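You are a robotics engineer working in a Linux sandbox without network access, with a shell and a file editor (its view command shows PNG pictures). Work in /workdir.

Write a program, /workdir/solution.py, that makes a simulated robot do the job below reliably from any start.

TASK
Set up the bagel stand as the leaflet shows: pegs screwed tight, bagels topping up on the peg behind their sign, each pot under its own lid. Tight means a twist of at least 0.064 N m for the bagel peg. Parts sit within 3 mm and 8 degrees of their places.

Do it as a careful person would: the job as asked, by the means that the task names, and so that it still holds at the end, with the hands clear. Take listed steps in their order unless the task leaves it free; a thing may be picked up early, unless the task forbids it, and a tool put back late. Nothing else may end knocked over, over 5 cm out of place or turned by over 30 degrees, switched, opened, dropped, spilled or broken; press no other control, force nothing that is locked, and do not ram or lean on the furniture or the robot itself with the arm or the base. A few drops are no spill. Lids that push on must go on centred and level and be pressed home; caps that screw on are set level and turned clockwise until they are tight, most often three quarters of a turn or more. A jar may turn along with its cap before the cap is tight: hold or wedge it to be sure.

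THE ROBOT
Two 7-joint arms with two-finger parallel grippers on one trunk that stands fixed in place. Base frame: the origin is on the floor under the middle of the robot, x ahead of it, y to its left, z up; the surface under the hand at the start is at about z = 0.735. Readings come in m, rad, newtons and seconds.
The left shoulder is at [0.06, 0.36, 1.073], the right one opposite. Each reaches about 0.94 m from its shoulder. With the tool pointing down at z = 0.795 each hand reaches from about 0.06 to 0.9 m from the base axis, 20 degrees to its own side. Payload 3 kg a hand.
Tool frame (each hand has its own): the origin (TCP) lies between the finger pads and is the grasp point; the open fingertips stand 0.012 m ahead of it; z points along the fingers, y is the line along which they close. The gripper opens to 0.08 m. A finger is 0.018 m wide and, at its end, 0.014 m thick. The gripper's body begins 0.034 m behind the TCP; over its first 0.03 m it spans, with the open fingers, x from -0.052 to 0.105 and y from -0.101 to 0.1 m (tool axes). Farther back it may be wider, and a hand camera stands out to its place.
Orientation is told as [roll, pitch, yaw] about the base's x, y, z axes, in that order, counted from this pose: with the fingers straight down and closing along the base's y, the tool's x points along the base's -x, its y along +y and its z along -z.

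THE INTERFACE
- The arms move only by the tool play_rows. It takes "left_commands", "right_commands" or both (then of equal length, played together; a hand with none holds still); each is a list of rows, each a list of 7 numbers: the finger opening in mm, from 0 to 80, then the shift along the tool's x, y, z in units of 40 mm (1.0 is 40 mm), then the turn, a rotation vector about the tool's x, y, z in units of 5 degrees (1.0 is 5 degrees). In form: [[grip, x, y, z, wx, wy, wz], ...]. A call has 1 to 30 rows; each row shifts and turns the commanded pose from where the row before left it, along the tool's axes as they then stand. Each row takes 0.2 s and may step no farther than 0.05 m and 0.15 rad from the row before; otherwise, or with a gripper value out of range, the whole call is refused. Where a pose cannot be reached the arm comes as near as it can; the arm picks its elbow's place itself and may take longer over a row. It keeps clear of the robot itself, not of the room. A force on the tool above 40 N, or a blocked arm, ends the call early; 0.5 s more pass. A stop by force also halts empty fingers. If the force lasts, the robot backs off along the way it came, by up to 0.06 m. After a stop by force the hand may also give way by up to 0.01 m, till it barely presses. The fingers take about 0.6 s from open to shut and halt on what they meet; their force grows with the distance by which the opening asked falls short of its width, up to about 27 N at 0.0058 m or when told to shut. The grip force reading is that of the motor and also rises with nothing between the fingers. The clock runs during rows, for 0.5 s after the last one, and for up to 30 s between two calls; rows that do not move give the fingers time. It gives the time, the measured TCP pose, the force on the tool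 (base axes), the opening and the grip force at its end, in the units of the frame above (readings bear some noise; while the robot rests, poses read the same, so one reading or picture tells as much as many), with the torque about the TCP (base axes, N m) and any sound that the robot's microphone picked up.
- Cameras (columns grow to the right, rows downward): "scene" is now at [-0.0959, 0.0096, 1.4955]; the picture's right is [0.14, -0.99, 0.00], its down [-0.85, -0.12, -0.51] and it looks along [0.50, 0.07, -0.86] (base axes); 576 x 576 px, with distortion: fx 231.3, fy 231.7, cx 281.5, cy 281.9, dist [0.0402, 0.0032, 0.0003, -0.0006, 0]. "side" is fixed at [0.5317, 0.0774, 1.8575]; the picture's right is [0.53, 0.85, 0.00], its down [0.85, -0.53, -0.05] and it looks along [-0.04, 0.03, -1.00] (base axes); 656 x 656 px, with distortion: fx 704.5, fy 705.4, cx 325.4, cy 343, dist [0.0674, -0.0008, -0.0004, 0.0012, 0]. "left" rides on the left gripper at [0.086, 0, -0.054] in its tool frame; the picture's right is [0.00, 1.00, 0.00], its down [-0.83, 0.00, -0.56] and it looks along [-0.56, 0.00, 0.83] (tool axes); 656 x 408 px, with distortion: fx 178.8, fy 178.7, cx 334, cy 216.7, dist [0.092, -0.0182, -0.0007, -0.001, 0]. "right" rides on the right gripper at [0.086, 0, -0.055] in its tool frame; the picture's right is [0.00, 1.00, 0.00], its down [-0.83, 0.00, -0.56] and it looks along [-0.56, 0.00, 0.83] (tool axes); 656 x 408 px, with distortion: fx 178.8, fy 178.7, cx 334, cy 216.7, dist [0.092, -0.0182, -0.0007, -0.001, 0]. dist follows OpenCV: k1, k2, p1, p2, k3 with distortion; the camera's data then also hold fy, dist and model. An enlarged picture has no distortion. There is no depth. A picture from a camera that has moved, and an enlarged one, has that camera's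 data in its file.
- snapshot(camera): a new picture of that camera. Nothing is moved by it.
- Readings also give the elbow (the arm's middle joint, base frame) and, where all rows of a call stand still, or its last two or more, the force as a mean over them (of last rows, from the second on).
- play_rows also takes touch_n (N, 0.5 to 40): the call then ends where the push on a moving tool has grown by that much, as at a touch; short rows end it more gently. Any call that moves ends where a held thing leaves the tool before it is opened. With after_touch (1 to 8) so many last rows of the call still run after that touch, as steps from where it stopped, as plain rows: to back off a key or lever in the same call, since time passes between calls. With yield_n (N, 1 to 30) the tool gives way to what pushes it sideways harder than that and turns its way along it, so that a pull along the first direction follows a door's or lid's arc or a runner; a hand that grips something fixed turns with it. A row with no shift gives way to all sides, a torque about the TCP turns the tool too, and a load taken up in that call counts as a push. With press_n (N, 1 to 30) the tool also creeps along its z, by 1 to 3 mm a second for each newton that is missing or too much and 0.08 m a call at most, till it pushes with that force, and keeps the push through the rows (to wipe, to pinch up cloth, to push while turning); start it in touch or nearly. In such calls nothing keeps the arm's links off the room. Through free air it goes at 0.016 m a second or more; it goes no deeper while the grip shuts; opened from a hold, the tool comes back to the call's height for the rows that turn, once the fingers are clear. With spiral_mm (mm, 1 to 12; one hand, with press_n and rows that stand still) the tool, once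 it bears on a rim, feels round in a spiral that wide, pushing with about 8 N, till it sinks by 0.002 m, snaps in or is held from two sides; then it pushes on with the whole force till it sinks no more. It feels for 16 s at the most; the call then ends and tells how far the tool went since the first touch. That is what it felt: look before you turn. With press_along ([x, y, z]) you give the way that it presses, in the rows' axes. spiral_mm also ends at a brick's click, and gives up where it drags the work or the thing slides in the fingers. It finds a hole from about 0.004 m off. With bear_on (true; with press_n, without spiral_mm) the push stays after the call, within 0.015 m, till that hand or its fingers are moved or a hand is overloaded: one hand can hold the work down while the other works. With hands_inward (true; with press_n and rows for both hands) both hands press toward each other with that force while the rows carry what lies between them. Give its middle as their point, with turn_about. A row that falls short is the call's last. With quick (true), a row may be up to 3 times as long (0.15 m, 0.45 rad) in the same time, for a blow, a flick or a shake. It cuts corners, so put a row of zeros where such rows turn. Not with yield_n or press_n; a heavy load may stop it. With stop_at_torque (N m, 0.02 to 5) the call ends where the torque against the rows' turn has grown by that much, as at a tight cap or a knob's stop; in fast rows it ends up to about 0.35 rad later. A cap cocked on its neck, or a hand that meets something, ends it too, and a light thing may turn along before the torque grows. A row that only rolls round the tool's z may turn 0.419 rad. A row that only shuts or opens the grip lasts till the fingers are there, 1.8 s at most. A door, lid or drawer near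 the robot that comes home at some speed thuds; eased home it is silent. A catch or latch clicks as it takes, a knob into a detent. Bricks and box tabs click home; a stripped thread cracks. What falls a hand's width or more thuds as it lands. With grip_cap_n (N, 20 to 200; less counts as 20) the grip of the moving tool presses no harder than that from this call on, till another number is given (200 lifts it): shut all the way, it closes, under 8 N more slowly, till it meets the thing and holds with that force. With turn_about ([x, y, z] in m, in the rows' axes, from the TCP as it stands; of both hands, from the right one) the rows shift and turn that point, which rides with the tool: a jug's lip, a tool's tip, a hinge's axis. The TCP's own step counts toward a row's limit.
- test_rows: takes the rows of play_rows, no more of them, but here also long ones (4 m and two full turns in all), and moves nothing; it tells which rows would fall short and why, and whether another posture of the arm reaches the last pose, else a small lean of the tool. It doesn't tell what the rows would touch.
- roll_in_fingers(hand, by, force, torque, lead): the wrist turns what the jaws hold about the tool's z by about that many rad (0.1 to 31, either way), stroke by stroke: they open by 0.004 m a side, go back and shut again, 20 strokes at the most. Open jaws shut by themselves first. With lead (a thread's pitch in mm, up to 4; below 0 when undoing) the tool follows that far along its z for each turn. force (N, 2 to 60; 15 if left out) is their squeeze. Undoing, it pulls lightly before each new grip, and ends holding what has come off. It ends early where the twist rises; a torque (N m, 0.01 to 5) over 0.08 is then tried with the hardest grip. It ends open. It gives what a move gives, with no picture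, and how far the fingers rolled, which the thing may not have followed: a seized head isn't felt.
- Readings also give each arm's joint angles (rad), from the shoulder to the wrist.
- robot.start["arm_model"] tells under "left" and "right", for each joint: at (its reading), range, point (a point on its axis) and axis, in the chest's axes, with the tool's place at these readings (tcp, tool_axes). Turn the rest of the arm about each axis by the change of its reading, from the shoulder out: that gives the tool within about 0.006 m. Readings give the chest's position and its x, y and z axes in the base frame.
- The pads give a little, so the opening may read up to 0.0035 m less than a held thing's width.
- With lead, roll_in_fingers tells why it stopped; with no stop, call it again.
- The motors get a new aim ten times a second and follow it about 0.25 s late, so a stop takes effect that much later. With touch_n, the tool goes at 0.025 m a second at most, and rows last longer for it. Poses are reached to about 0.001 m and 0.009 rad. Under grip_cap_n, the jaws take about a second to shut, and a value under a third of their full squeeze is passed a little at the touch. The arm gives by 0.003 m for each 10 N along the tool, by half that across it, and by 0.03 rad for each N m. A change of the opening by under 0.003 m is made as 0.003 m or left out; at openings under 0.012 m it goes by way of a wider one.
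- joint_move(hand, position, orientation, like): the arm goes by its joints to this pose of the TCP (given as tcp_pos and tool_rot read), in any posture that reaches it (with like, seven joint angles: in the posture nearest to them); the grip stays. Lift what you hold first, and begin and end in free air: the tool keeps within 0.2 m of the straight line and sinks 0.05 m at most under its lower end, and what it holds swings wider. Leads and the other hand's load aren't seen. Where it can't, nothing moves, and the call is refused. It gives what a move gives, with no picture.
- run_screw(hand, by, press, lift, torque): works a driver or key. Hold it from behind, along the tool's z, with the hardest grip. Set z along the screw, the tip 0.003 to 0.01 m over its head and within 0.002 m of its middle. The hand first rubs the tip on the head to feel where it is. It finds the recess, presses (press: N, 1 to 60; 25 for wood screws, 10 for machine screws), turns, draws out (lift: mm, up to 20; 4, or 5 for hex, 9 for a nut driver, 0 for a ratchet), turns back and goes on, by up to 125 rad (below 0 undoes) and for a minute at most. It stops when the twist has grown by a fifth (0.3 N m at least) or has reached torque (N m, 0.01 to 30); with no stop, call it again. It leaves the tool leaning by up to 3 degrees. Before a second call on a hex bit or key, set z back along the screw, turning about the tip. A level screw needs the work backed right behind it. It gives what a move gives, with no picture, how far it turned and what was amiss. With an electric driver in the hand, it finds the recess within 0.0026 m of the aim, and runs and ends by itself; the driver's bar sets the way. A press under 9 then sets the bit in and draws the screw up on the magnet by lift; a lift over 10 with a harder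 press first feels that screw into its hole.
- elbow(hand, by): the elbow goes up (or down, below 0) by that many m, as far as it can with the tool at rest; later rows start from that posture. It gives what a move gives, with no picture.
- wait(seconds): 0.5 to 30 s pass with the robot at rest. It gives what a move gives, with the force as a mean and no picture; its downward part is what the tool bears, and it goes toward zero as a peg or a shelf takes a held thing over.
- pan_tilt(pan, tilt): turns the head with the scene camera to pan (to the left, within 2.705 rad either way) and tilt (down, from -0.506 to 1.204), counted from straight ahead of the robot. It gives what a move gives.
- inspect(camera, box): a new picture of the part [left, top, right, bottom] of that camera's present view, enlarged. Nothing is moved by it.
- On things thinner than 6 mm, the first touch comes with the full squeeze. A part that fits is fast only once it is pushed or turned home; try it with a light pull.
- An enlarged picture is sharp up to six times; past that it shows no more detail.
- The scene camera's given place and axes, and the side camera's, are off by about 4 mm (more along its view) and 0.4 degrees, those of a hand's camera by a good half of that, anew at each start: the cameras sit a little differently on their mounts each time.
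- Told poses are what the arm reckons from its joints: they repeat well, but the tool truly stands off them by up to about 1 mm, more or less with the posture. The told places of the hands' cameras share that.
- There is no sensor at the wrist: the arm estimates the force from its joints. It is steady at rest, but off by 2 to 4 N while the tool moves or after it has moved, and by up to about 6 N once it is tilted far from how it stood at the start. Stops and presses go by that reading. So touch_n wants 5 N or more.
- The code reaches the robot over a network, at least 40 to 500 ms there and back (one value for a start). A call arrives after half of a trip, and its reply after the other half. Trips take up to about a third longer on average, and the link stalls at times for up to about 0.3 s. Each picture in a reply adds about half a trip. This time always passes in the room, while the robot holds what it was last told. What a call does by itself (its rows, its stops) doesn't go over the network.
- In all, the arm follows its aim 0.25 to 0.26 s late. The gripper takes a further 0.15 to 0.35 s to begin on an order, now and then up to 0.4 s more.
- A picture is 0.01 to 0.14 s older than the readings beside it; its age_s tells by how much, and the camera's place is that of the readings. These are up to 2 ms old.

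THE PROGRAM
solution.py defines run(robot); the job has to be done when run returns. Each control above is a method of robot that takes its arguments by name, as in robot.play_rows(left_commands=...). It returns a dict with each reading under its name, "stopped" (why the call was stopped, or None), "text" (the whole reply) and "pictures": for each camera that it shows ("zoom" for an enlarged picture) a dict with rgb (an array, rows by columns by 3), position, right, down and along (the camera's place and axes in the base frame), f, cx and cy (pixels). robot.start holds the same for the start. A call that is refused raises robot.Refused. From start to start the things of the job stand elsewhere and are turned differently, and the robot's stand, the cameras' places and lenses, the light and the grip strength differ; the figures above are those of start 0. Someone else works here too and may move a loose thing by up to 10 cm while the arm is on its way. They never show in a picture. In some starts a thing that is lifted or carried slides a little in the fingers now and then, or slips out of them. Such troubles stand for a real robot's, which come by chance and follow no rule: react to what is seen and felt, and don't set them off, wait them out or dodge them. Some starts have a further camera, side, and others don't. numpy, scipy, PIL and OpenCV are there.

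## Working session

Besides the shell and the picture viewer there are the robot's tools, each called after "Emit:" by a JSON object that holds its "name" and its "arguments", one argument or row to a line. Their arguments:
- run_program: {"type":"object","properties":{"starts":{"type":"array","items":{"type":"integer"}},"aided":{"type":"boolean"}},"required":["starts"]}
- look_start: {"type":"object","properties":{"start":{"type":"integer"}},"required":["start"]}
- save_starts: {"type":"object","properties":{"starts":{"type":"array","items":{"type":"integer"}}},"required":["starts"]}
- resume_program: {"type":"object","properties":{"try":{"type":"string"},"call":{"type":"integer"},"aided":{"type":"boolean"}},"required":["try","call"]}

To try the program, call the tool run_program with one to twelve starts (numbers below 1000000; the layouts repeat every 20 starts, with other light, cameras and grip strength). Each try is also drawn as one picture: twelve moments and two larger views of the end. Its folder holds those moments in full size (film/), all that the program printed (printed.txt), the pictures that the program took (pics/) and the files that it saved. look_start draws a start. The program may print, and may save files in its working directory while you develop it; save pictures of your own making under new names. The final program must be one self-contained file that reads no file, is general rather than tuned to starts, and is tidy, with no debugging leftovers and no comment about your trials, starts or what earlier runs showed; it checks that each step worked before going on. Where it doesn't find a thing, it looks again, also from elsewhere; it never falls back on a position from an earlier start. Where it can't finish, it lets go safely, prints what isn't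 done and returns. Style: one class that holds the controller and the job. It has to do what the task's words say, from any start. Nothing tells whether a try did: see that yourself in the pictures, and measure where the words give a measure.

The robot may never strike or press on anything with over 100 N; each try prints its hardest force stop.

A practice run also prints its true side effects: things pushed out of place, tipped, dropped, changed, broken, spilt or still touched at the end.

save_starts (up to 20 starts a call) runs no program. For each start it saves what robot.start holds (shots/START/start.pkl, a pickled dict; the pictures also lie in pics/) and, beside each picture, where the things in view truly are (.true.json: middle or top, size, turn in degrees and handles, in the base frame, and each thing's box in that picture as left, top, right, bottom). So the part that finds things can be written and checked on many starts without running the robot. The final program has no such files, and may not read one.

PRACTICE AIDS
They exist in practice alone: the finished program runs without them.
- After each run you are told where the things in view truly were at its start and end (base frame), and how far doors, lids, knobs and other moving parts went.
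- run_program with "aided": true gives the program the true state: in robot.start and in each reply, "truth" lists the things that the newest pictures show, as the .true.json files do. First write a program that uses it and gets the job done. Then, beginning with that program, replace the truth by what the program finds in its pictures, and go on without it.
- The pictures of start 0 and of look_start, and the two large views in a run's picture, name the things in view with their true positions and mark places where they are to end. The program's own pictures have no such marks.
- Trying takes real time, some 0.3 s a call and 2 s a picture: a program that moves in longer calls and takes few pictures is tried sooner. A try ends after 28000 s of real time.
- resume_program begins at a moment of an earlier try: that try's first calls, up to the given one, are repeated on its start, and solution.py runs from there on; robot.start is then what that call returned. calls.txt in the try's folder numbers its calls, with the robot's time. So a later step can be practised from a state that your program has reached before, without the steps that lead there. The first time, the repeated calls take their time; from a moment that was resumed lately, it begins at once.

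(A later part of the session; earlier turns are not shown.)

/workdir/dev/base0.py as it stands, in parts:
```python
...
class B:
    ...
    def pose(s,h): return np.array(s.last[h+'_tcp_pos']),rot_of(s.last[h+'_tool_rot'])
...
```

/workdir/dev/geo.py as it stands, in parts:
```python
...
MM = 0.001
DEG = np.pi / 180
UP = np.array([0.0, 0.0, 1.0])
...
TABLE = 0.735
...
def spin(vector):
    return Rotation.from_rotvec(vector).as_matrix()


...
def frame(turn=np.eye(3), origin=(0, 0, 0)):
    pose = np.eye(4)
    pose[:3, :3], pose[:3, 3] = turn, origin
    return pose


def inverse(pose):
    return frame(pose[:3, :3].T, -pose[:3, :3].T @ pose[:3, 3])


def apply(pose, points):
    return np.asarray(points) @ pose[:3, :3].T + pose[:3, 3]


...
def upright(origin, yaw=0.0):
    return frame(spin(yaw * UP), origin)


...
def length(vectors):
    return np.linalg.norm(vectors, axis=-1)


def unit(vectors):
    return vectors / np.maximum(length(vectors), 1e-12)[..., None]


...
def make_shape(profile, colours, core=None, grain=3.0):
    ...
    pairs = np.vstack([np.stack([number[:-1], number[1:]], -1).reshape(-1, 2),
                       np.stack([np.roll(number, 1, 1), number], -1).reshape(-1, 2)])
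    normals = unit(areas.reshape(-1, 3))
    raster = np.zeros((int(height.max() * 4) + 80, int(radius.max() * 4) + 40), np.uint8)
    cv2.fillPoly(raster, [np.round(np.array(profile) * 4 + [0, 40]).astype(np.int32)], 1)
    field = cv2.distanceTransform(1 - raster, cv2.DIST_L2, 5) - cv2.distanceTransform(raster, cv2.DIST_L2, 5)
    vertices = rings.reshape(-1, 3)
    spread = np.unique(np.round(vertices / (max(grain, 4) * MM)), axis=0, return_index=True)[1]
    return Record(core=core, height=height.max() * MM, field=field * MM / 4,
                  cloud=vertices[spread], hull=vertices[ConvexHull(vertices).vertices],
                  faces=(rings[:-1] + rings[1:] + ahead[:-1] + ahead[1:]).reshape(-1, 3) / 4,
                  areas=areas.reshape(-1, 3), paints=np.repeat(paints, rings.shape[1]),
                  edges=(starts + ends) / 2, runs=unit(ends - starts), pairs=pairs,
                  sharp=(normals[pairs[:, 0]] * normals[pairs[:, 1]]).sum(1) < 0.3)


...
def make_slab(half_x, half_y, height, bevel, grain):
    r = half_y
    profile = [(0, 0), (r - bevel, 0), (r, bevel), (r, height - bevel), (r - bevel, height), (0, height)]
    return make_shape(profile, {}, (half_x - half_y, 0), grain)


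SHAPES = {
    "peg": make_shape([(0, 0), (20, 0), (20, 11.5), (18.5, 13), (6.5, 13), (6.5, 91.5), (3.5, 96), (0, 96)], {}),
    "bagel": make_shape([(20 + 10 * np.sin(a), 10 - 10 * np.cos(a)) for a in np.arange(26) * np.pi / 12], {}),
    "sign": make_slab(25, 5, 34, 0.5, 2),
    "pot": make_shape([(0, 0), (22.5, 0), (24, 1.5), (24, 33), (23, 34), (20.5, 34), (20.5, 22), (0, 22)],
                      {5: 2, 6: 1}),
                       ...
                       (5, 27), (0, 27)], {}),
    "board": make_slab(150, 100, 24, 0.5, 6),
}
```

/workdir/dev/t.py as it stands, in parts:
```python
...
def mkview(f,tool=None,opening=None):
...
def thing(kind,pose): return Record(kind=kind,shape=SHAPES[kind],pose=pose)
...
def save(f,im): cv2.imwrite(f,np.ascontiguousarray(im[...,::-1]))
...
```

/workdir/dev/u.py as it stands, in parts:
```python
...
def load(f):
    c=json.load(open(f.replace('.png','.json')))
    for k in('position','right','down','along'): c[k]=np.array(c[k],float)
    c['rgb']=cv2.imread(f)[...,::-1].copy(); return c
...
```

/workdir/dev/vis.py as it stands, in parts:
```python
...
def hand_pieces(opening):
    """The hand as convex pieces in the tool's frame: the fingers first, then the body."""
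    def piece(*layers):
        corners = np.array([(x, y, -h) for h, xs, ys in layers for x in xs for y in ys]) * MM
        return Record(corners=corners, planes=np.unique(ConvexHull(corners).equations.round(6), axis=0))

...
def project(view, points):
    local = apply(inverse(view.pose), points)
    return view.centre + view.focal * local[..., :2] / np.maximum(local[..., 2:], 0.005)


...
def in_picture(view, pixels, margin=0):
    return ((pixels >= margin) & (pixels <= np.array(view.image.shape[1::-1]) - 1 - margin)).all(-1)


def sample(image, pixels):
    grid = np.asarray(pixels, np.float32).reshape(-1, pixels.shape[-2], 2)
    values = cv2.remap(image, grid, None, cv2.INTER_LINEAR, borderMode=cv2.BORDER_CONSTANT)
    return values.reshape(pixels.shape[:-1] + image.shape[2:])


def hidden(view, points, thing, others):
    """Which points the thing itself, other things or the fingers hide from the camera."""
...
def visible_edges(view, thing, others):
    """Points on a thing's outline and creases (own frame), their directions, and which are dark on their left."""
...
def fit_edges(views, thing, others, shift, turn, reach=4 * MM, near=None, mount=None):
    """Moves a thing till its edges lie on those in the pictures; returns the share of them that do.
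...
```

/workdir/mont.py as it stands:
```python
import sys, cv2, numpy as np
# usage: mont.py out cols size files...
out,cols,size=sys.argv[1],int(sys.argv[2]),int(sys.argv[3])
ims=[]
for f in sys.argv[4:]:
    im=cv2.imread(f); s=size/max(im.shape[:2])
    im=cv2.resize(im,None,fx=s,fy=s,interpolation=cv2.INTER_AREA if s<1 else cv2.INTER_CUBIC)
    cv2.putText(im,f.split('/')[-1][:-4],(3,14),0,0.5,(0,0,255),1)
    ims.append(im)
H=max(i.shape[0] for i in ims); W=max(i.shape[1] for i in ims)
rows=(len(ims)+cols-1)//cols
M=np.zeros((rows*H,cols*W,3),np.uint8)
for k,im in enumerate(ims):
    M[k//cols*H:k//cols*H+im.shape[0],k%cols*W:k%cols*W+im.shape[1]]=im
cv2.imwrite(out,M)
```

View /workdir/v/m1.png

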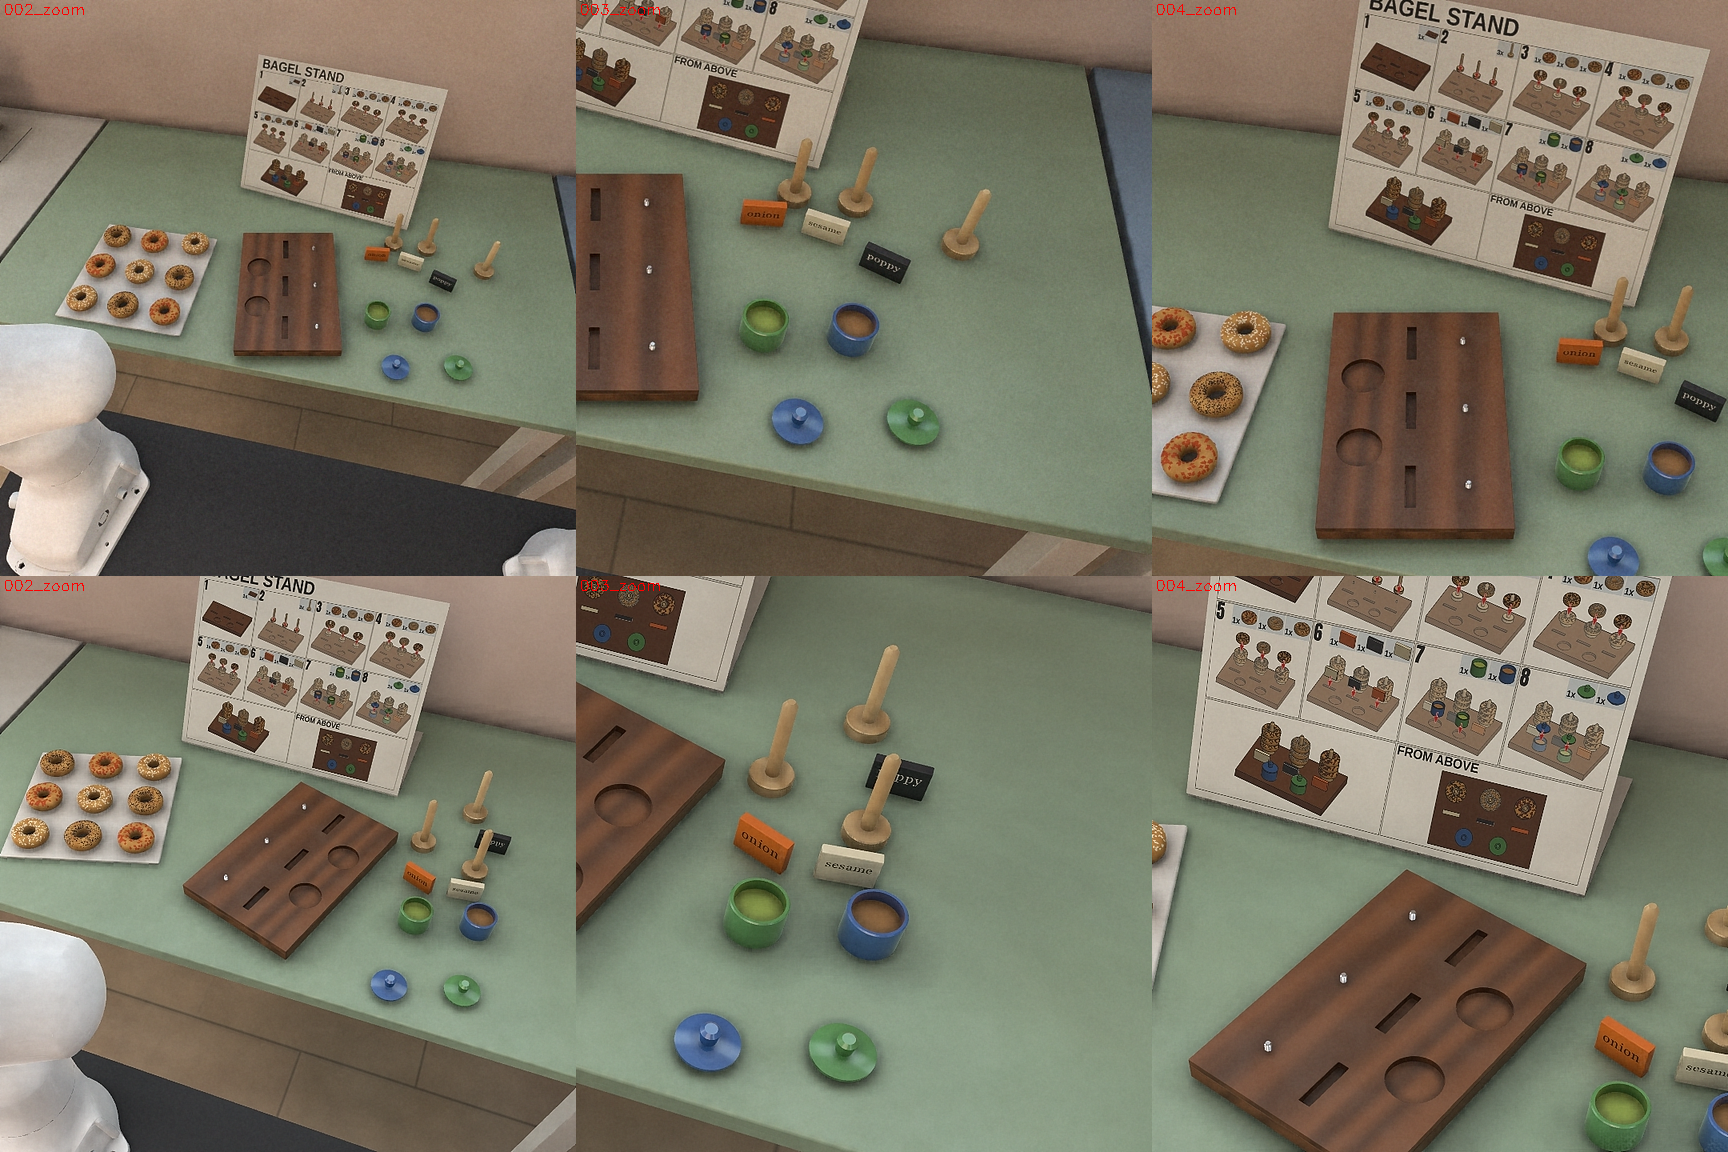

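```bash
cd /workdir && python - <<'E'
import pickle, numpy as np
np.set_printoptions(precision=3,suppress=True,linewidth=160)
s=pickle.load(open('shots/0/start.pkl','rb'))
print([k for k in s])
for h in('left','right'):
    m=s['arm_model'][h]; print(h,{k:v for k,v in m.items() if k!='joints'})
    for j in m['joints']: print(j)
for i in range(20):
    s=pickle.load(open(f'shots/{i}/start.pkl','rb'))
    p=s['pictures']['scene']
    print(i,s.get('head pan, tilt'),np.array(p['position']),round(p['f']),p['rgb'].shape[:2],np.array(s['chest position']),np.array(s['left_tcp_pos']),np.array(s['right_tcp_pos']),round(s['pictures']['left']['f']),s['pictures']['left']['rgb'].shape[:2],'side' in s['pictures'])
E
```

```text
['stopped', 'text', 'time', 'left_tcp_pos', 'left_tool_rot', 'left_force', 'left_torque', 'left_gripper_width', 'left_gripper_force', 'left_joint angles', 'left_elbow', 'right_tcp_pos', 'right_tool_rot', 'right_force', 'right_torque', 'right_gripper_width', 'right_gripper_force', 'right_joint angles', 'right_elbow', 'chest position', 'chest axes', 'head pan, tilt', 'pictures', 'arm_model']
left {'at': [0.1768, 0.20089, 0.08395, 1.91707, -0.01972, 1.02468, 0.2693], 'range': [[-2.86234, 2.86234], [-1.72788, 1.72788], [-2.86234, 2.86234], [0.10472, 3.03687], [-2.86234, 2.86234], [-0.57596, 3.12414], [-3.64774, 2.07694]], 'point': [[0.06, 0.36, 0.0], [0.06, 0.36, 0.0], [0.1221, 0.3489, 0.3096], [0.2002, 0.3279, 0.2932], [0.5582, 0.2308, 0.1642], [0.5582, 0.2308, 0.1642], [0.643, 0.2074, 0.0572]], 'axis': [[0.0, 0.0, -1.0], [0.1759, 0.9844, 0.0], [-0.1964, 0.0351, -0.9799], [0.2561, 0.9665, -0.0167], [-0.8236, 0.2273, 0.5196], [0.2661, 0.964, 0.0001], [0.0002, -0.0002, 1.0]], 'slides': [False, False, False, False, False, False, False], 'tcp': [0.643, 0.2074, -0.0428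], 'tool_axes': [[-1.0, -0.0001, 0.0002], [-0.0001, 1.0, 0.0002], [-0.0002, 0.0002, -1.0]]}Traceback (most recent call last):
  File "<stdin>", line 7, in <module>
KeyError: 'joints'
```

```bash
cd /workdir && python - <<'E'
import pickle, numpy as np
np.set_printoptions(precision=3,suppress=True,linewidth=200)
s=pickle.load(open('shots/0/start.pkl','rb'))
print(s['arm_model']['right']['range'],s['arm_model']['right']['axis'],s['arm_model']['right']['at'])
for i in range(20):
    s=pickle.load(open(f'shots/{i}/start.pkl','rb'))
    p=s['pictures']['scene']
    print(i,s.get('head pan, tilt'),np.array(p['position']),round(p['f']),np.array(s['chest position']),np.array(s['left_tcp_pos']),np.array(s['right_tcp_pos']),round(s['pictures']['left']['f']),'side' in s['pictures'])
E
```

```text
[[-2.86234, 2.86234], [-1.72788, 1.72788], [-2.86234, 2.86234], [0.10472, 3.03687], [-2.86234, 2.86234], [-0.57596, 3.12414], [-3.64774, 2.07694]] [[0.0, 0.0, 1.0], [-0.1575, 0.9875, 0.0], [-0.1051, -0.0168, 0.9943], [-0.2499, 0.9682, -0.0101], [0.7367, 0.1834, -0.6509], [-0.2415, 0.9704, 0.0], [0.0, 0.0, -1.0]] [0.15813, -0.10664, 0.09495, 2.38569, 0.01326, 0.86202, 0.24312]
0 [0.141, 1.038] [-0.096  0.01   1.496] 231 [-0.    -0.     1.073] [0.643 0.208 1.03 ] [ 0.526 -0.239  1.002] 179 True
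1 [0.274, 0.845] [-0.088  0.021  1.511] 215 [-0.     0.     1.073] [0.507 0.238 0.993] [ 0.646 -0.213  1.045] 179 True
2 [0.26, 0.887] [-0.089  0.02   1.508] 242 [0.    0.    1.073] [0.621 0.202 1.077] [ 0.51  -0.206  0.99 ] 179 True
3 [0.281, 0.759] [-0.084  0.023  1.518] 215 [-0.    -0.     1.073] [0.457 0.314 0.982] [ 0.654 -0.141  0.981] 179 True
4 [0.188, 0.864] [-0.087  0.015  1.51 ] 240 [0.    0.    1.073] [0.62  0.158 1.072] [ 0.547 -0.293  1.012] 179 True
5 [0.374, 0.878] [-0.092  0.028  1.509] 290 [-0.    -0.     1.073] [0.592 0.257 1.012] [ 0.536 -0.232  1.079] 179 True
6 [0.236, 0.873] [-0.088  0.018  1.509] 284 [ 0.    -0.     1.073] [0.527 0.353 1.038] [ 0.522 -0.143  1.023] 179 True
7 [0.276, 0.916] [-0.091  0.021  1.506] 205 [-0.     0.     1.073] [0.552 0.203 0.981] [ 0.579 -0.331  1.056] 179 True
8 [0.246, 0.974] [-0.094  0.018  1.502] 243 [-0.     0.     1.073] [0.608 0.118 1.075] [ 0.556 -0.322  1.053] 179 True
9 [0.36, 0.972] [-0.097  0.025  1.502] 254 [0.    0.    1.073] [0.589 0.307 1.069] [ 0.505 -0.182  1.009] 179 True
10 [0.18, 0.81] [-0.084  0.014  1.514] 241 [0.    0.    1.073] [0.636 0.229 1.067] [ 0.591 -0.353  1.058] 179 True
11 [0.281, 0.817] [-0.086  0.022  1.514] 236 [ 0.    -0.     1.073] [0.508 0.318 1.077] [ 0.546 -0.137  1.038] 179 True
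12 [0.22, 0.801] [-0.085  0.018  1.515] 275 [-0.     0.     1.073] [0.591 0.238 1.028] [ 0.616 -0.28   1.067] 179 True
13 [0.291, 0.857] [-0.089  0.023  1.51 ] 247 [ 0.    -0.     1.073] [0.488 0.216 0.985] [ 0.503 -0.148  1.038] 179 True
14 [0.312, 0.963] [-0.095  0.022  1.502] 257 [0.    0.    1.073] [0.588 0.267 1.054] [ 0.534 -0.284  1.047] 179 True
15 [0.23, 0.89] [-0.089  0.018  1.508] 289 [0.    0.    1.073] [0.661 0.223 1.052] [ 0.532 -0.298  1.034] 179 True
16 [0.265, 0.855] [-0.088  0.021  1.511] 273 [0.    0.    1.073] [0.529 0.257 1.06 ] [ 0.479 -0.246  0.979] 179 True
17 [0.312, 0.794] [-0.086  0.025  1.515] 257 [-0.     0.     1.073] [0.545 0.339 1.009] [ 0.535 -0.224  1.024] 179 True
18 [0.166, 0.878] [-0.088  0.013  1.509] 270 [-0.    -0.     1.073] [0.577 0.182 1.038] [ 0.537 -0.296  1.052] 179 True
19 [0.48, 0.852] [-0.094  0.036  1.511] 244 [-0.    -0.     1.073] [0.484 0.272 1.063] [ 0.503 -0.207  0.992] 179 True
```

```bash
cd /workdir && cat > dev/leaf.py <<'E'
exec(open('/workdir/dev/t.py').read())
from scipy.optimize import least_squares
np.set_printoptions(precision=3,suppress=True,linewidth=200)
for s in (20,21,22,23,24,26,28,29,30,31,32):
    v=mkview(f'runs/006_start{s}/pics/002_zoom.png')
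    I=v.image; a=I[...,0]-I[...,1]; b=I[...,2]-I[...,1]; L=I.mean(-1)
    st=pickle.load(open(f'runs/006_start{s}/start.pkl','rb'))
    B=[t for t in st['truth'] if t['name']=='bagel board'][0]
    print(s,B['centre'],B['yaw'],v.focal)
E
python dev/leaf.py; python mont.py v/m1.png 4 480 runs/006_start{21,22,23,24,26,28,29,30,31,32}/pics/002_zoom.png runs/006_start21/pics/000_side.png runs/006_start23/pics/000_side.png
```

```text
20 [0.48, 0.133, 0.751] -168.0 466.9
21 [0.622, 0.217, 0.751] -78.0 472.3
22 [0.516, 0.158, 0.751] 95.0 604.6
23 [0.632, 0.279, 0.751] -12.0 472.7
24 [0.581, 0.111, 0.751] -98.0 461.8
26 [0.646, 0.253, 0.751] -92.0 503.8
28 [0.431, 0.135, 0.751] -108.0 555.8
29 [0.442, 0.248, 0.751] 169.0 660.4
30 [0.664, 0.143, 0.751] 173.0 631.6
31 [0.699, 0.239, 0.751] 81.0 504.6
32 [0.575, 0.225, 0.751] -177.0 536.2
```

View /workdir/v/m1.png

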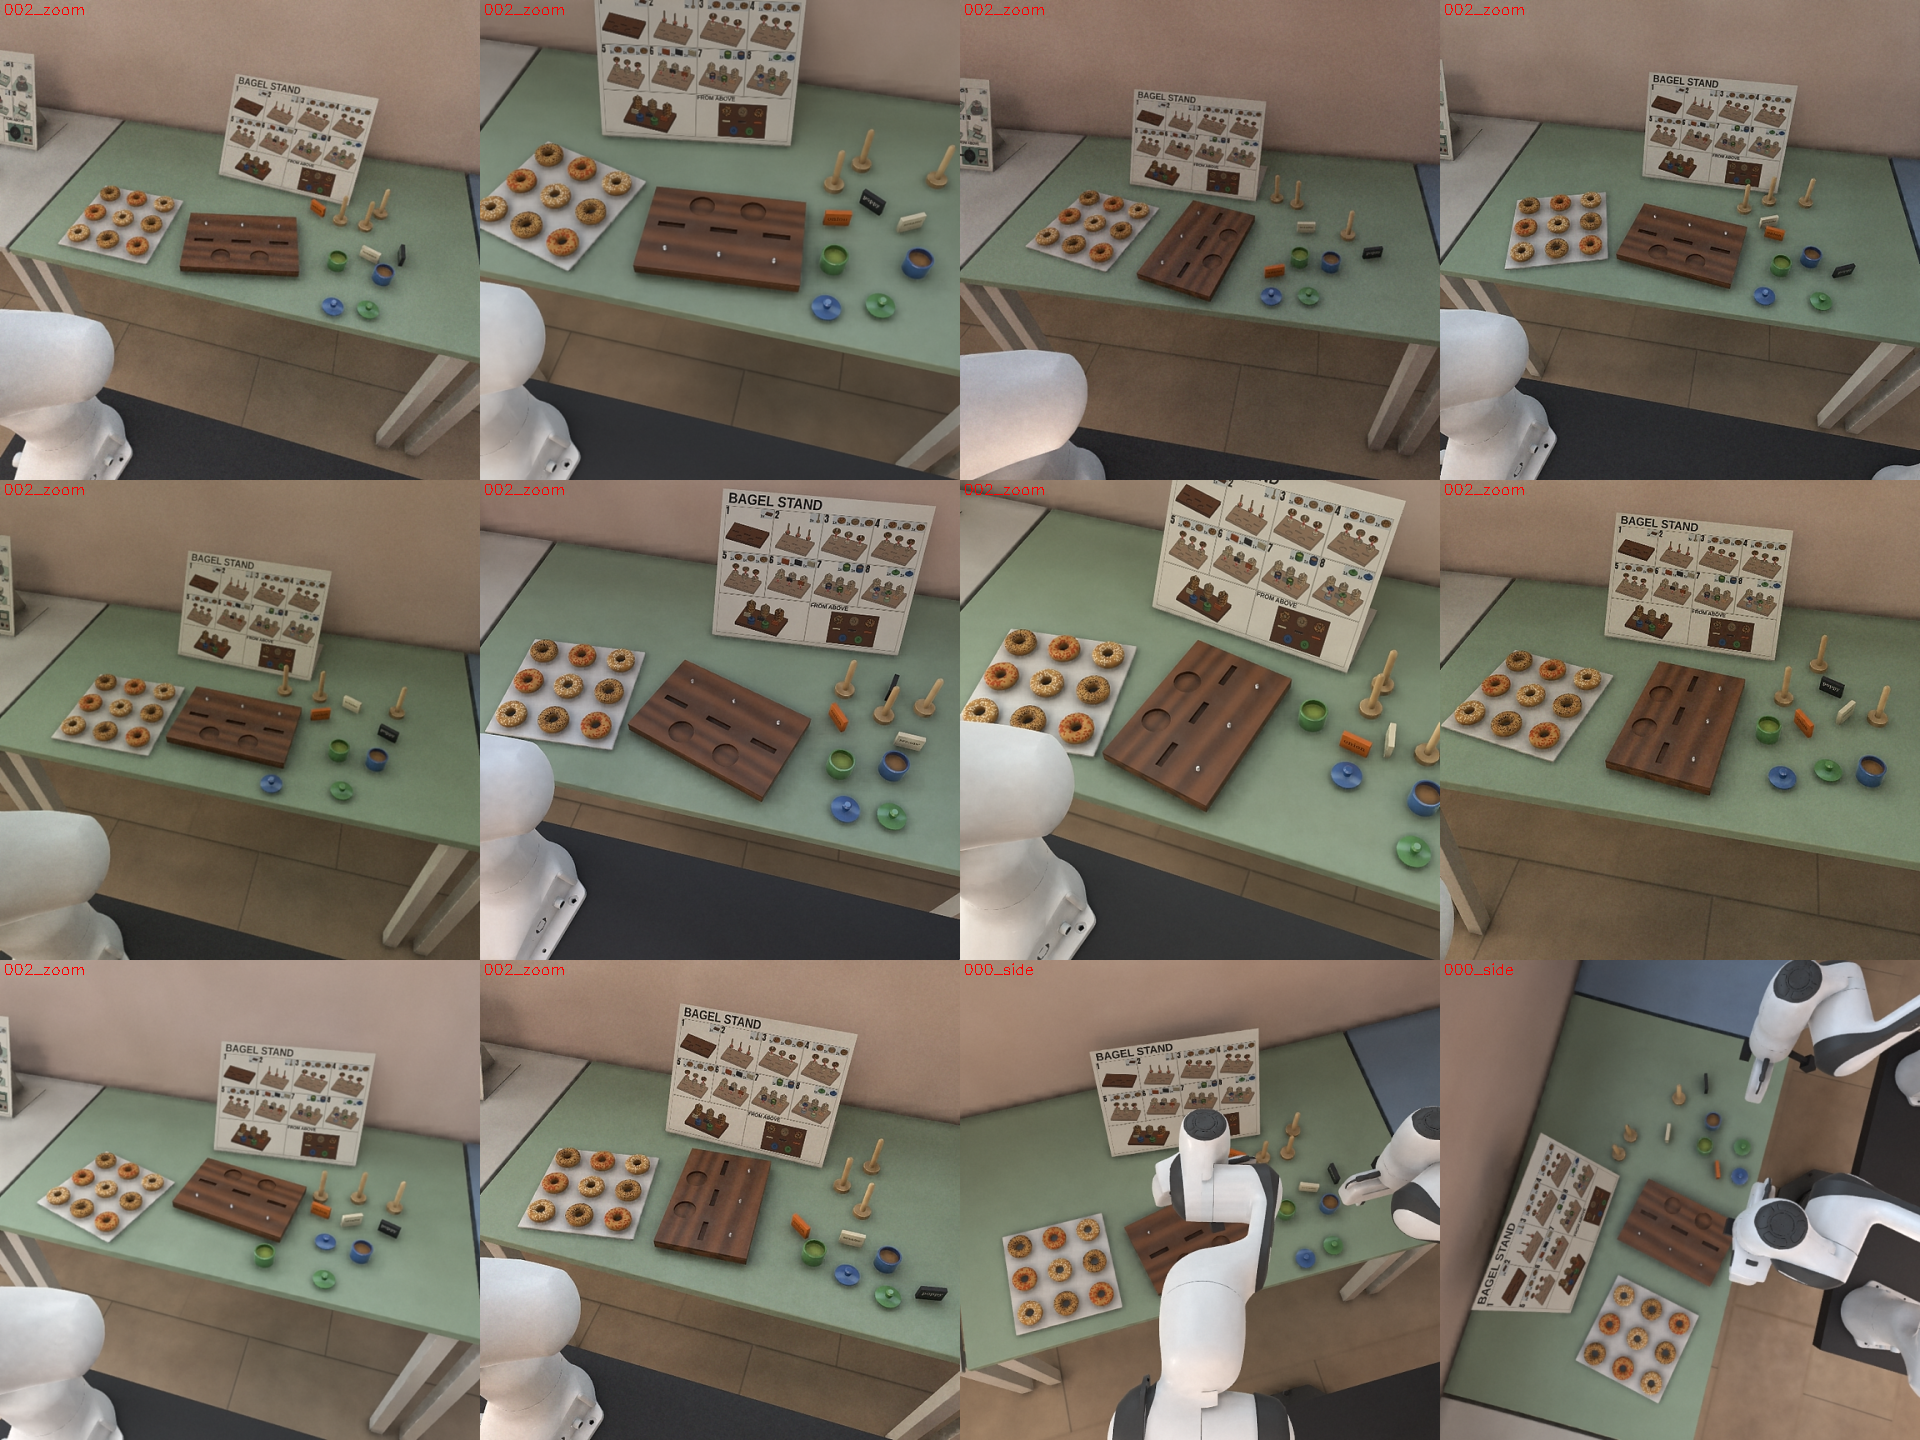

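```bash
cd /workdir && cat > dev/leaf.py <<'E'
exec(open('/workdir/dev/t.py').read())
from scipy.optimize import least_squares
np.set_printoptions(precision=3,suppress=True,linewidth=200)
D={21:((0,0),[(235,74),(378,98),(351,203),(219,174)]),24:((1440,0),[(1650,72),(1797,86),(1780,193),(1643,176)]),32:((480,960),[(681,1003),(857,1035),(822,1166),(666,1131)]),30:((1440,480),[(1617,513),(1793,531),(1775,659),(1604,636)]),28:((480,480),[(723,488),(936,506),(899,654),(712,633)])}
for s,(o,c) in D.items():
    v=mkview(f'runs/006_start{s}/pics/002_zoom.png')
    px=(np.array(c,float)-o+0.5)*1.2-0.5
    def f(p):
        x,y,yaw,w,h,lean=p
        P=np.array([[-w/2,0,h],[w/2,0,h],[w/2,0,0],[-w/2,0,0]])@spin([-lean,0,0]).T
        return (project(v,apply(upright([x,y,TABLE],yaw),P))-px).ravel()
    r=least_squares(f,[0.8,0.2,-1.57,0.42,0.3,0.3]); print(s,r.x,np.degrees(r.x[[2,5]]),np.abs(r.fun).max())
E
python dev/leaf.py
```

```text
21 [ 0.891  0.157 -1.64   0.424  0.298  0.549] [-93.958  31.445] 0.956707877660051
24 [ 0.841  0.066 -1.575  0.424  0.301  0.6  ] [-90.232  34.395] 1.1428528156388893
32 [ 0.775  0.229 -1.619  0.42   0.3    0.532] [-92.787  30.509] 1.0606841003874408
30 [ 0.932  0.173 -1.613  0.429  0.305  0.551] [-92.42   31.585] 0.6644220991684548
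28 [ 0.7    0.002 -1.486  0.429  0.303  0.547] [-85.163  31.353] 0.2724395189309803
```

```bash
cd /workdir && cat > dev/stats.py <<'E'
exec(open('/workdir/dev/t.py').read())
import matplotlib; matplotlib.use('Agg'); import matplotlib.pyplot as plt
np.set_printoptions(precision=2,suppress=True,linewidth=200)
def feats(I): return np.stack([I[...,0]-I[...,1],I[...,2]-I[...,1],I.mean(-1)],-1)
def tablecol(v):
    F=feats(v.image).reshape(-1,3); g=F[(F[:,0]<-0.04)&(F[:,1]<-0.04)]
    return np.median(g,0)
def truth_things(st):
    out=[]
    for t in st['truth']:
        n=t['name']; k='board' if 'board' in n else 'bagel' if n.endswith('bagel') else 'sign' if 'sign' in n else 'lid' if 'lid' in n else 'pot' if 'pot' in n else None
        if k is None: continue
        th=thing(k,upright(t['centre'][:2]+[t['foot_top_z'][0]],t['yaw']*DEG+(np.pi/2 if k=='board' else 0))); th.name=n; out.append(th)
    return out
if __name__=='__main__':
  S={}
  for s in (20,21,22,23,24,25,26,28,29,30,31,32):
    st=pickle.load(open(f'runs/006_start{s}/start.pkl','rb'))
    for f in ('002_zoom','003_zoom','007_zoom','012_right'):
        v=mkview(f'runs/006_start{s}/pics/{f}.png'); T=tablecol(v); F=feats(v.image)-T
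        if f!='003_zoom': print(s,f,T,end=' | ')
        for th in truth_things(st):
            if not in_picture(v,project(v,th.pose[:3,3]),25): continue
            sh=fit_edges([v],th,[],[0.01,0.01,0],[0,0,0.02],reach=0.008)
            if sh<0.55: continue
            P=apply(th.pose,th.shape.faces); A=th.shape.areas@th.pose[:3,:3].T
            w=(unit(v.pose[:3,3]-P)*unit(A)).sum(1); ok=w>0.35
            ok[ok]=~hidden(v,P[ok],th,[]); ok&=in_picture(v,project(v,P),2)
            for paint in np.unique(th.shape.paints):
                o=ok&(th.shape.paints==paint)
                if o.sum()<5: continue
                idx=np.random.choice(np.where(o)[0],40,p=length(A[o])/length(A[o]).sum())
                S.setdefault(th.name+str(paint),[]).append(sample(F.astype(np.float32),project(v,P[idx])))
    print()
  fig,ax=plt.subplots(1,2,figsize=(18,9))
  for i,(k,x) in enumerate(sorted(S.items())):
    med=np.array([np.median(y,0) for y in x]); x=np.vstack(x); print(k,len(med),np.median(x,0),x.std(0),'between',med.std(0))
    c=plt.cm.tab20(i); ax[0].plot(x[:,0],x[:,1],'.',ms=2,color=c,label=k); ax[1].plot(x[:,0],x[:,2],'.',ms=2,color=c)
  ax[0].legend(markerscale=6); plt.tight_layout(); plt.savefig('v/st.png',dpi=80)
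E
python dev/stats.py
```

```text
Traceback (most recent call last):
  File "/workdir/dev/stats.py", line 2, in <module>
    import matplotlib; matplotlib.use('Agg'); import matplotlib.pyplot as plt
    ^^^^^^^^^^^^^^^^^
ModuleNotFoundError: No module named 'matplotlib'
```

```bash
cd /workdir && python - <<'E'
s=open('dev/stats.py').read()
s=s.replace("import matplotlib; matplotlib.use('Agg'); import matplotlib.pyplot as plt\n","")
s=s[:s.index("  fig,ax")]+'''  im=np.full((800,1600,3),255,np.uint8); rng=np.random.RandomState(3)
  for i,(k,x) in enumerate(sorted(S.items())):
    med=np.array([np.median(y,0) for y in x]); x=np.vstack(x); print(k,len(med),np.median(x,0),x.std(0),'between',med.std(0))
    c=[int(q) for q in cv2.cvtColor(np.uint8([[[i*67%180,255,120+i%2*120]]]),cv2.COLOR_HSV2RGB)[0,0]]
    for a,b,L in x:
        cv2.circle(im,(int(250+a*400),int(350-b*400)),1,c,-1); cv2.circle(im,(int(1050+a*400),int(250-L*350)),1,c,-1)
    cv2.putText(im,k,(5,480+16*i),0,0.5,c,1)
  cv2.line(im,(0,350),(800,350),(0,0,0));cv2.line(im,(250,0),(250,800),(0,0,0));cv2.line(im,(800,250),(1600,250),(0,0,0));cv2.line(im,(1050,0),(1050,800),(0,0,0))
  save('v/st.png',im)
'''
open('dev/stats.py','w').write(s)
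E
python dev/stats.py
```

```text
20 002_zoom [-0.08 -0.17  4.88] | 20 007_zoom [-0.07 -0.17  4.94] | 20 012_right [-0.13 -0.15  4.77] | 
21 002_zoom [-0.1  -0.15  4.87] | 21 007_zoom [-0.07 -0.14  4.87] | 21 012_right [-0.07 -0.19  4.87] | 
22 002_zoom [-0.1  -0.13  4.84] | 22 007_zoom [-0.06 -0.1   5.06] | 22 012_right [-0.1  -0.13  5.02] | 
23 002_zoom [-0.08 -0.13  4.7 ] | 23 007_zoom [-0.08 -0.16  4.7 ] | 23 012_right [-0.11 -0.13  4.68] | 
24 002_zoom [-0.11 -0.14  4.75] | 24 007_zoom [-0.11 -0.14  4.62] | 24 012_right [-0.1  -0.12  4.59] | 
25 002_zoom [-0.1  -0.15  4.95] | 25 007_zoom [-0.12 -0.12  4.98] | 25 012_right [-0.14 -0.12  4.81] | 
26 002_zoom [-0.1  -0.21  4.74] | 26 007_zoom [-0.09 -0.17  5.  ] | 26 012_right [-0.14 -0.47  4.44] | 
28 002_zoom [-0.1  -0.12  4.83] | 28 007_zoom [-0.08 -0.12  4.81] | 28 012_right [-0.08 -0.13  4.71] | 
29 002_zoom [-0.09 -0.17  4.91] | 29 007_zoom [-0.12 -0.13  5.02] | 29 012_right [-0.11 -0.15  4.93] | 
30 002_zoom [-0.09 -0.2   4.79] | 30 007_zoom [-0.09 -0.19  4.76] | 30 012_right [-0.11 -0.14  4.83] | 
31 002_zoom [-0.11 -0.14  4.97] | 31 007_zoom [-0.14 -0.12  4.99] | 31 012_right [-0.13 -0.13  4.86] | 
32 002_zoom [-0.09 -0.15  4.9 ] | 32 007_zoom [-0.11 -0.12  4.75] | 32 012_right [-0.11 -0.13  4.73] | 
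blue pot lid0 28 [-0.15  0.46 -0.19] [0.06 0.07 0.31] between [0.02 0.02 0.05]
blue spread pot0 30 [-0.11  0.37 -0.3 ] [0.1  0.08 0.27] between [0.08 0.05 0.16]
blue spread pot1 30 [ 0.35 -0.16 -0.41] [0.08 0.14 0.16] between [0.03 0.05 0.08]
blue spread pot2 24 [ 0.08  0.35 -0.76] [0.11 0.13 0.14] between [0.06 0.04 0.07]
green spread pot0 31 [-0.18 -0.24 -0.36] [0.06 0.08 0.21] between [0.05 0.07 0.16]
green spread pot1 31 [-0.01 -0.43 -0.27] [0.05 0.07 0.15] between [0.03 0.05 0.07]
green spread pot2 26 [-0.17 -0.51 -0.79] [0.06 0.08 0.14] between [0.04 0.03 0.05]
onion bagel0 63 [ 0.5  -0.35 -0.25] [0.12 0.09 0.21] between [0.03 0.02 0.06]
onion sign0 29 [ 0.65 -0.44 -0.43] [0.16 0.19 0.23] between [0.06 0.12 0.18]
poppy bagel0 59 [ 0.39 -0.31 -0.28] [0.04 0.07 0.19] between [0.01 0.02 0.07]
poppy sign0 31 [ 0.07  0.08 -0.8 ] [0.07 0.08 0.33] between [0.03 0.05 0.13]
sesame bagel0 48 [ 0.32 -0.19  0.  ] [0.06 0.09 0.2 ] between [0.02 0.03 0.06]
sesame sign0 33 [ 0.15 -0.02  0.06] [0.04 0.05 0.24] between [0.03 0.05 0.18]
```

View /workdir/v/st.png

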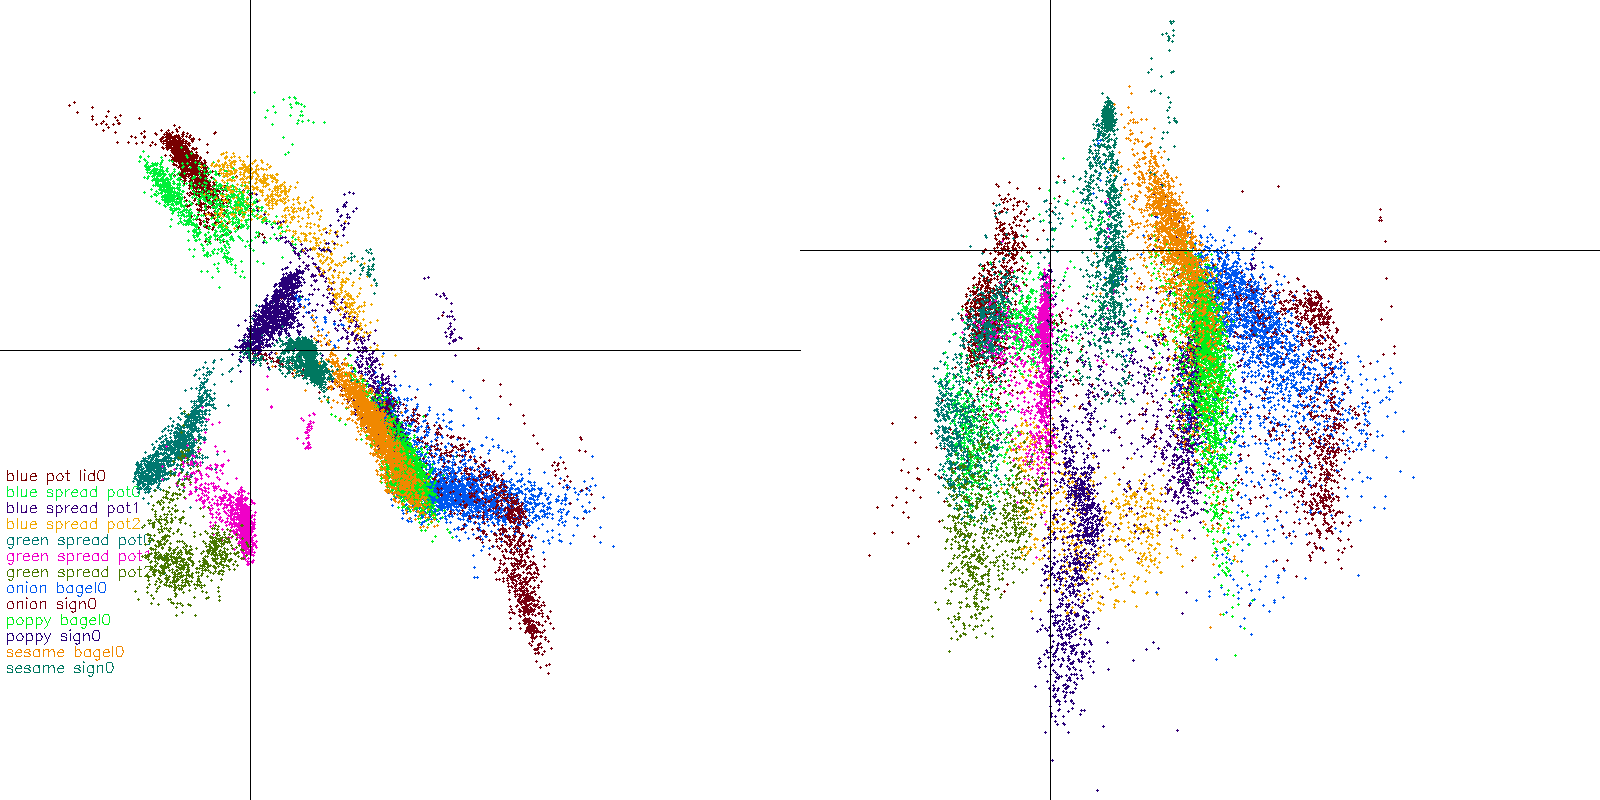

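```bash
cd /workdir && python - <<'E'
s=open('dev/geo.py').read()
s=s.replace('''    return Record(core=core, height=height.max() * MM, field=field * MM / 4,
                  cloud=vertices[spread], hull=vertices[ConvexHull(vertices).vertices],
                  faces=(rings[:-1] + rings[1:] + ahead[:-1] + ahead[1:]).reshape(-1, 3) / 4,
                  areas=areas.reshape(-1, 3), paints=np.repeat(paints, rings.shape[1]),
''','''    sizes = length(areas).ravel()
    return Record(core=core, height=height.max() * MM, field=field * MM / 4,
                  cloud=vertices[spread], hull=vertices[ConvexHull(vertices).vertices],
                  faces=(rings[:-1] + rings[1:] + ahead[:-1] + ahead[1:]).reshape(-1, 3) / 4,
                  normals=normals, paints=np.repeat(paints, rings.shape[1]),
                  spots=np.searchsorted(np.cumsum(sizes), sizes.sum() * (np.arange(409) + 0.5) / 409),
''')
s=s.replace('''    "board": make_slab(150, 100, 24, 0.5, 6),
''','''    "board": make_slab(150, 100, 24, 0.5, 6),
    "tray": make_slab(130, 130, 7, 0.5, 8),
    "leaflet": make_slab(212, 150, 2, 0.2, 10),
''')
open('dev/geo.py','w').write(s)
s=open('dev/vis.py').read()
s=s.replace("shape.areas","shape.normals")
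open('dev/vis.py','w').write(s)
E
cat > dev/find.py <<'E'


# ---------------------------------------------------------------- finding things by their colours

# Against the table's colour: log red / green, log blue / green, log brightness; then the spread of each.
COLOURS = {
    "table": [(0, 0, -0.1, 0.035, 0.04, 0.35)],
    "blue": [(-0.1, 0.42, -0.3, 0.1, 0.1, 0.4)],
    "green": [(-0.17, -0.26, -0.35, 0.06, 0.11, 0.35)],
    "blue spread": [(0.35, -0.16, -0.45, 0.06, 0.08, 0.2)],
    "green spread": [(-0.02, -0.43, -0.3, 0.04, 0.07, 0.2)],
    "sesame": [(0.15, -0.02, 0.1, 0.035, 0.04, 0.3)],
    "poppy": [(0.07, 0.1, -1.05, 0.05, 0.07, 0.28)],
    "onion": [(0.68, -0.5, -0.45, 0.08, 0.16, 0.28)],
    "dough": [(0.38, -0.28, -0.15, 0.07, 0.08, 0.3), (0.55, -0.36, -0.3, 0.1, 0.06, 0.25)],
    "beech": [(0.3, -0.16, -0.05, 0.045, 0.055, 0.25)],
    "walnut": [(0.42, -0.04, -0.6, 0.06, 0.05, 0.2)],
    "white": [(0.13, 0.12, 0.25, 0.035, 0.04, 0.2)],
    "paper": [(0.13, 0.06, 0.1, 0.035, 0.04, 0.2)],
}


def tones(image):
    return np.dstack([image[..., 0] - image[..., 1], image[..., 2] - image[..., 1], image.mean(-1)])


def likeness(view, colour):
    """For each pixel, from 0 to 1, how far it has this colour."""
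    if colour not in view.maps:
        models = np.array(COLOURS[colour], np.float32)
        apart = np.min([(((view.tones - model[:3]) / model[3:]) ** 2).sum(-1) for model in models], axis=0)
        view.maps[colour] = 1 / (1 + (apart / 7) ** 3)
    return view.maps[colour]


def cover(view, clouds):
    """The pixels that the convex hulls of these clouds of points take up."""
    mask = np.zeros(view.image.shape[:2], np.uint8)
    for cloud in clouds:
        ahead = cloud[apply(inverse(view.pose), cloud)[:, 2] > 0.01]
        if len(ahead) > 2:
            cv2.fillConvexPoly(mask, cv2.convexHull(np.round(project(view, ahead)).astype(np.int32)), 1)
    return mask > 0


def evidence_for(view, thing, others):
    """For each pixel and each paint of the thing, from -1 to 1, how far it speaks for the thing."""
    body = likeness(view, thing.colour)
    spread = likeness(view, thing.colour + " spread") if thing.kind == "pot" else body
    evidence = 2 * np.dstack([body, np.maximum(spread, body / 2), np.maximum(spread, body)]) - 1
    clouds = [apply(other.pose, other.shape.hull) for other in others if other.kind not in ("board", "tray")]
    clouds += [apply(view.tool, piece.corners) for piece in view.fingers]
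    evidence[cover(view, clouds)] = -0.1
    return evidence


def agreement(view, shape, evidence, turn, origins):
    """The evidence summed over a shape's outline at each of these origins, and the size of that outline."""
    points = origins[:, None] + shape.faces[shape.spots] @ turn.T
    weights = np.maximum((unit(view.pose[:3, 3] - points) * (shape.normals[shape.spots] @ turn.T)).sum(-1), 0)
    values = sample(evidence, project(view, points))[:, np.arange(len(shape.spots)), shape.paints[shape.spots]]
    return (weights * values).sum(1), weights.sum(1)


def best_match(view, thing, evidence, turns, spots, step):
    """The thing's likeliest pose, resting in one of these ways on one of these spots, and its match up to 1."""
    shape, best = thing.shape, Record(total=0.0)
    size = view.focal * np.ptp(shape.hull, axis=0).max() / np.median(length(spots - view.pose[:3, 3]))
    nearby = cv2.blur((evidence.max(-1) > 0).astype(np.float32), (int(size / 2) + 1,) * 2)
    promise = sample(nearby, project(view, spots + shape.height / 3 * UP)[:, None])[:, 0]
    spots = spots[np.argsort(-promise)[:min((promise > 0.1).sum(), 600)]]

    def consider(turn, origins):
        totals, sizes = agreement(view, shape, evidence, turn, origins)
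        if totals.max() > best.total:
            i = totals.argmax()
            best.total, best.match, best.pose = totals[i], totals[i] / sizes[i], frame(turn, origins[i])

    for turn in turns if len(spots) else ():
        hull = shape.hull @ turn.T
        consider(turn, spots - np.r_[(hull.min(0) + hull.max(0))[:2] / 2, hull[:, 2].min()])
    if best.total == 0:
        return None, 0.0
    around = np.array([(x, y, 0) for x in range(-2, 3) for y in range(-2, 3)])
    for scale in (1 / 2, 1 / 4, 1 / 8):
        pose = best.pose
        for yaw in np.arange(-2, 3) * 10 * DEG * scale if len(turns) > 1 else [0]:
            consider(spin(yaw * UP) @ pose[:3, :3], pose[:3, 3] + around * step * scale)
    return best.pose, best.match
E
cat > dev/t.py <<'E'
import sys, json, pickle, glob, re, time
sys.path.insert(0,'/workdir/dev')
for _f in ('geo','vis','find'): exec(open(f'/workdir/dev/{_f}.py').read())
np.set_printoptions(precision=3,suppress=True,linewidth=200)
def tablecol(v):
    F=tones(v.image).reshape(-1,3); g=F[(F[:,0]<-0.04)&(F[:,1]<-0.04)&(F[:,1]>-0.3)]
    return np.median(g,0)
def mkview(f,tool=None,opening=None):
    c=json.load(open(f.replace('.png','.json')))
    rgb=cv2.imread(f)[...,::-1].copy()
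    if 'dist' in c:
        K=np.array([[c['f'],0,c['cx']],[0,c['fy'],c['cy']],[0,0,1]]); K2=K.copy(); K2[1,1]=c['f']
        rgb=cv2.undistort(rgb,K,np.array(c['dist'],float),None,K2)
    Rm=Rotation.from_matrix(np.array([c['right'],c['down'],c['along']]).T).as_matrix()
    v=Record(rgb=rgb,image=np.log(cv2.GaussianBlur(rgb.astype(np.float32),(0,0),0.8)+12),pose=frame(Rm,c['position']),focal=c['f'],centre=np.array([c['cx'],c['cy']]),fingers=[],tool=np.eye(4),maps={})
    v.tones=tones(v.image)-tablecol(v)
    if tool is not None: v.tool=tool; v.fingers=hand_pieces(opening)[:7]
    return v
def thing(kind,pose,colour=None): return Record(kind=kind,shape=SHAPES[kind],pose=pose,colour=colour)
def draw(v,things,others=(),scale=1):
    im=cv2.resize(v.rgb,None,fx=scale,fy=scale,interpolation=cv2.INTER_CUBIC)
    for t in things:
        p,r,rim=visible_edges(v,t,others)
        for u in project(v,apply(t.pose,p)):
            cv2.circle(im,tuple(np.round(((u+0.5)*scale-0.5)*8).astype(int)),5,(255,0,255),-1,cv2.LINE_AA,3)
    return im
def save(f,im): cv2.imwrite(f,np.ascontiguousarray(im[...,::-1]))
NOM=frame(Rotation.from_matrix(np.array([[0,1,0],[-0.8263,0,-0.5633],[-0.5633,0,0.8263]]).T).as_matrix(),[0.0857,0,-0.0546])
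def handview(f,opening):
    v=mkview(f); v.tool=v.pose@inverse(NOM); v.fingers=hand_pieces(opening)[:7]; return v
def truth_things(tr):
    out=[]
    for t in tr:
        n=t['name']; k='board' if 'board' in n else 'bagel' if n.endswith('bagel') else 'sign' if 'sign' in n else 'lid' if 'lid' in n else 'pot' if 'pot' in n else None
        if k is None: continue
        th=thing(k,upright(t['centre'][:2]+[t['foot_top_z'][0]],t['yaw']*DEG+(np.pi/2 if k=='board' else 0)),n.split()[0]); th.name=n; out.append(th)
    return out
def tile(ims,cols):
    H=max(i.shape[0] for i in ims); W=max(i.shape[1] for i in ims); rows=(len(ims)+cols-1)//cols
    M=np.zeros((rows*H,cols*W,3),np.uint8)
    for k,im in enumerate(ims): M[k//cols*H:k//cols*H+im.shape[0],k%cols*W:k%cols*W+im.shape[1]]=im
    return M
E
cat > dev/t1.py <<'E'
exec(open('/workdir/dev/t.py').read())
ims=[]
for s in (23,31):
    v=mkview(f'runs/006_start{s}/pics/002_zoom.png')
    ims.append(v.rgb[100:430])
    for c in COLOURS:
        if c in('blue spread','green spread'): continue
        im=np.dstack([(likeness(v,c)*255).astype(np.uint8)]*3)[100:430].copy(); cv2.putText(im,c,(5,320),0,0.8,(255,0,0),2); ims.append(im)
save('v/m1.png',cv2.resize(tile(ims,4),None,fx=0.75,fy=0.75,interpolation=cv2.INTER_AREA))
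E
python dev/t1.py
```

```text
(no output)
```

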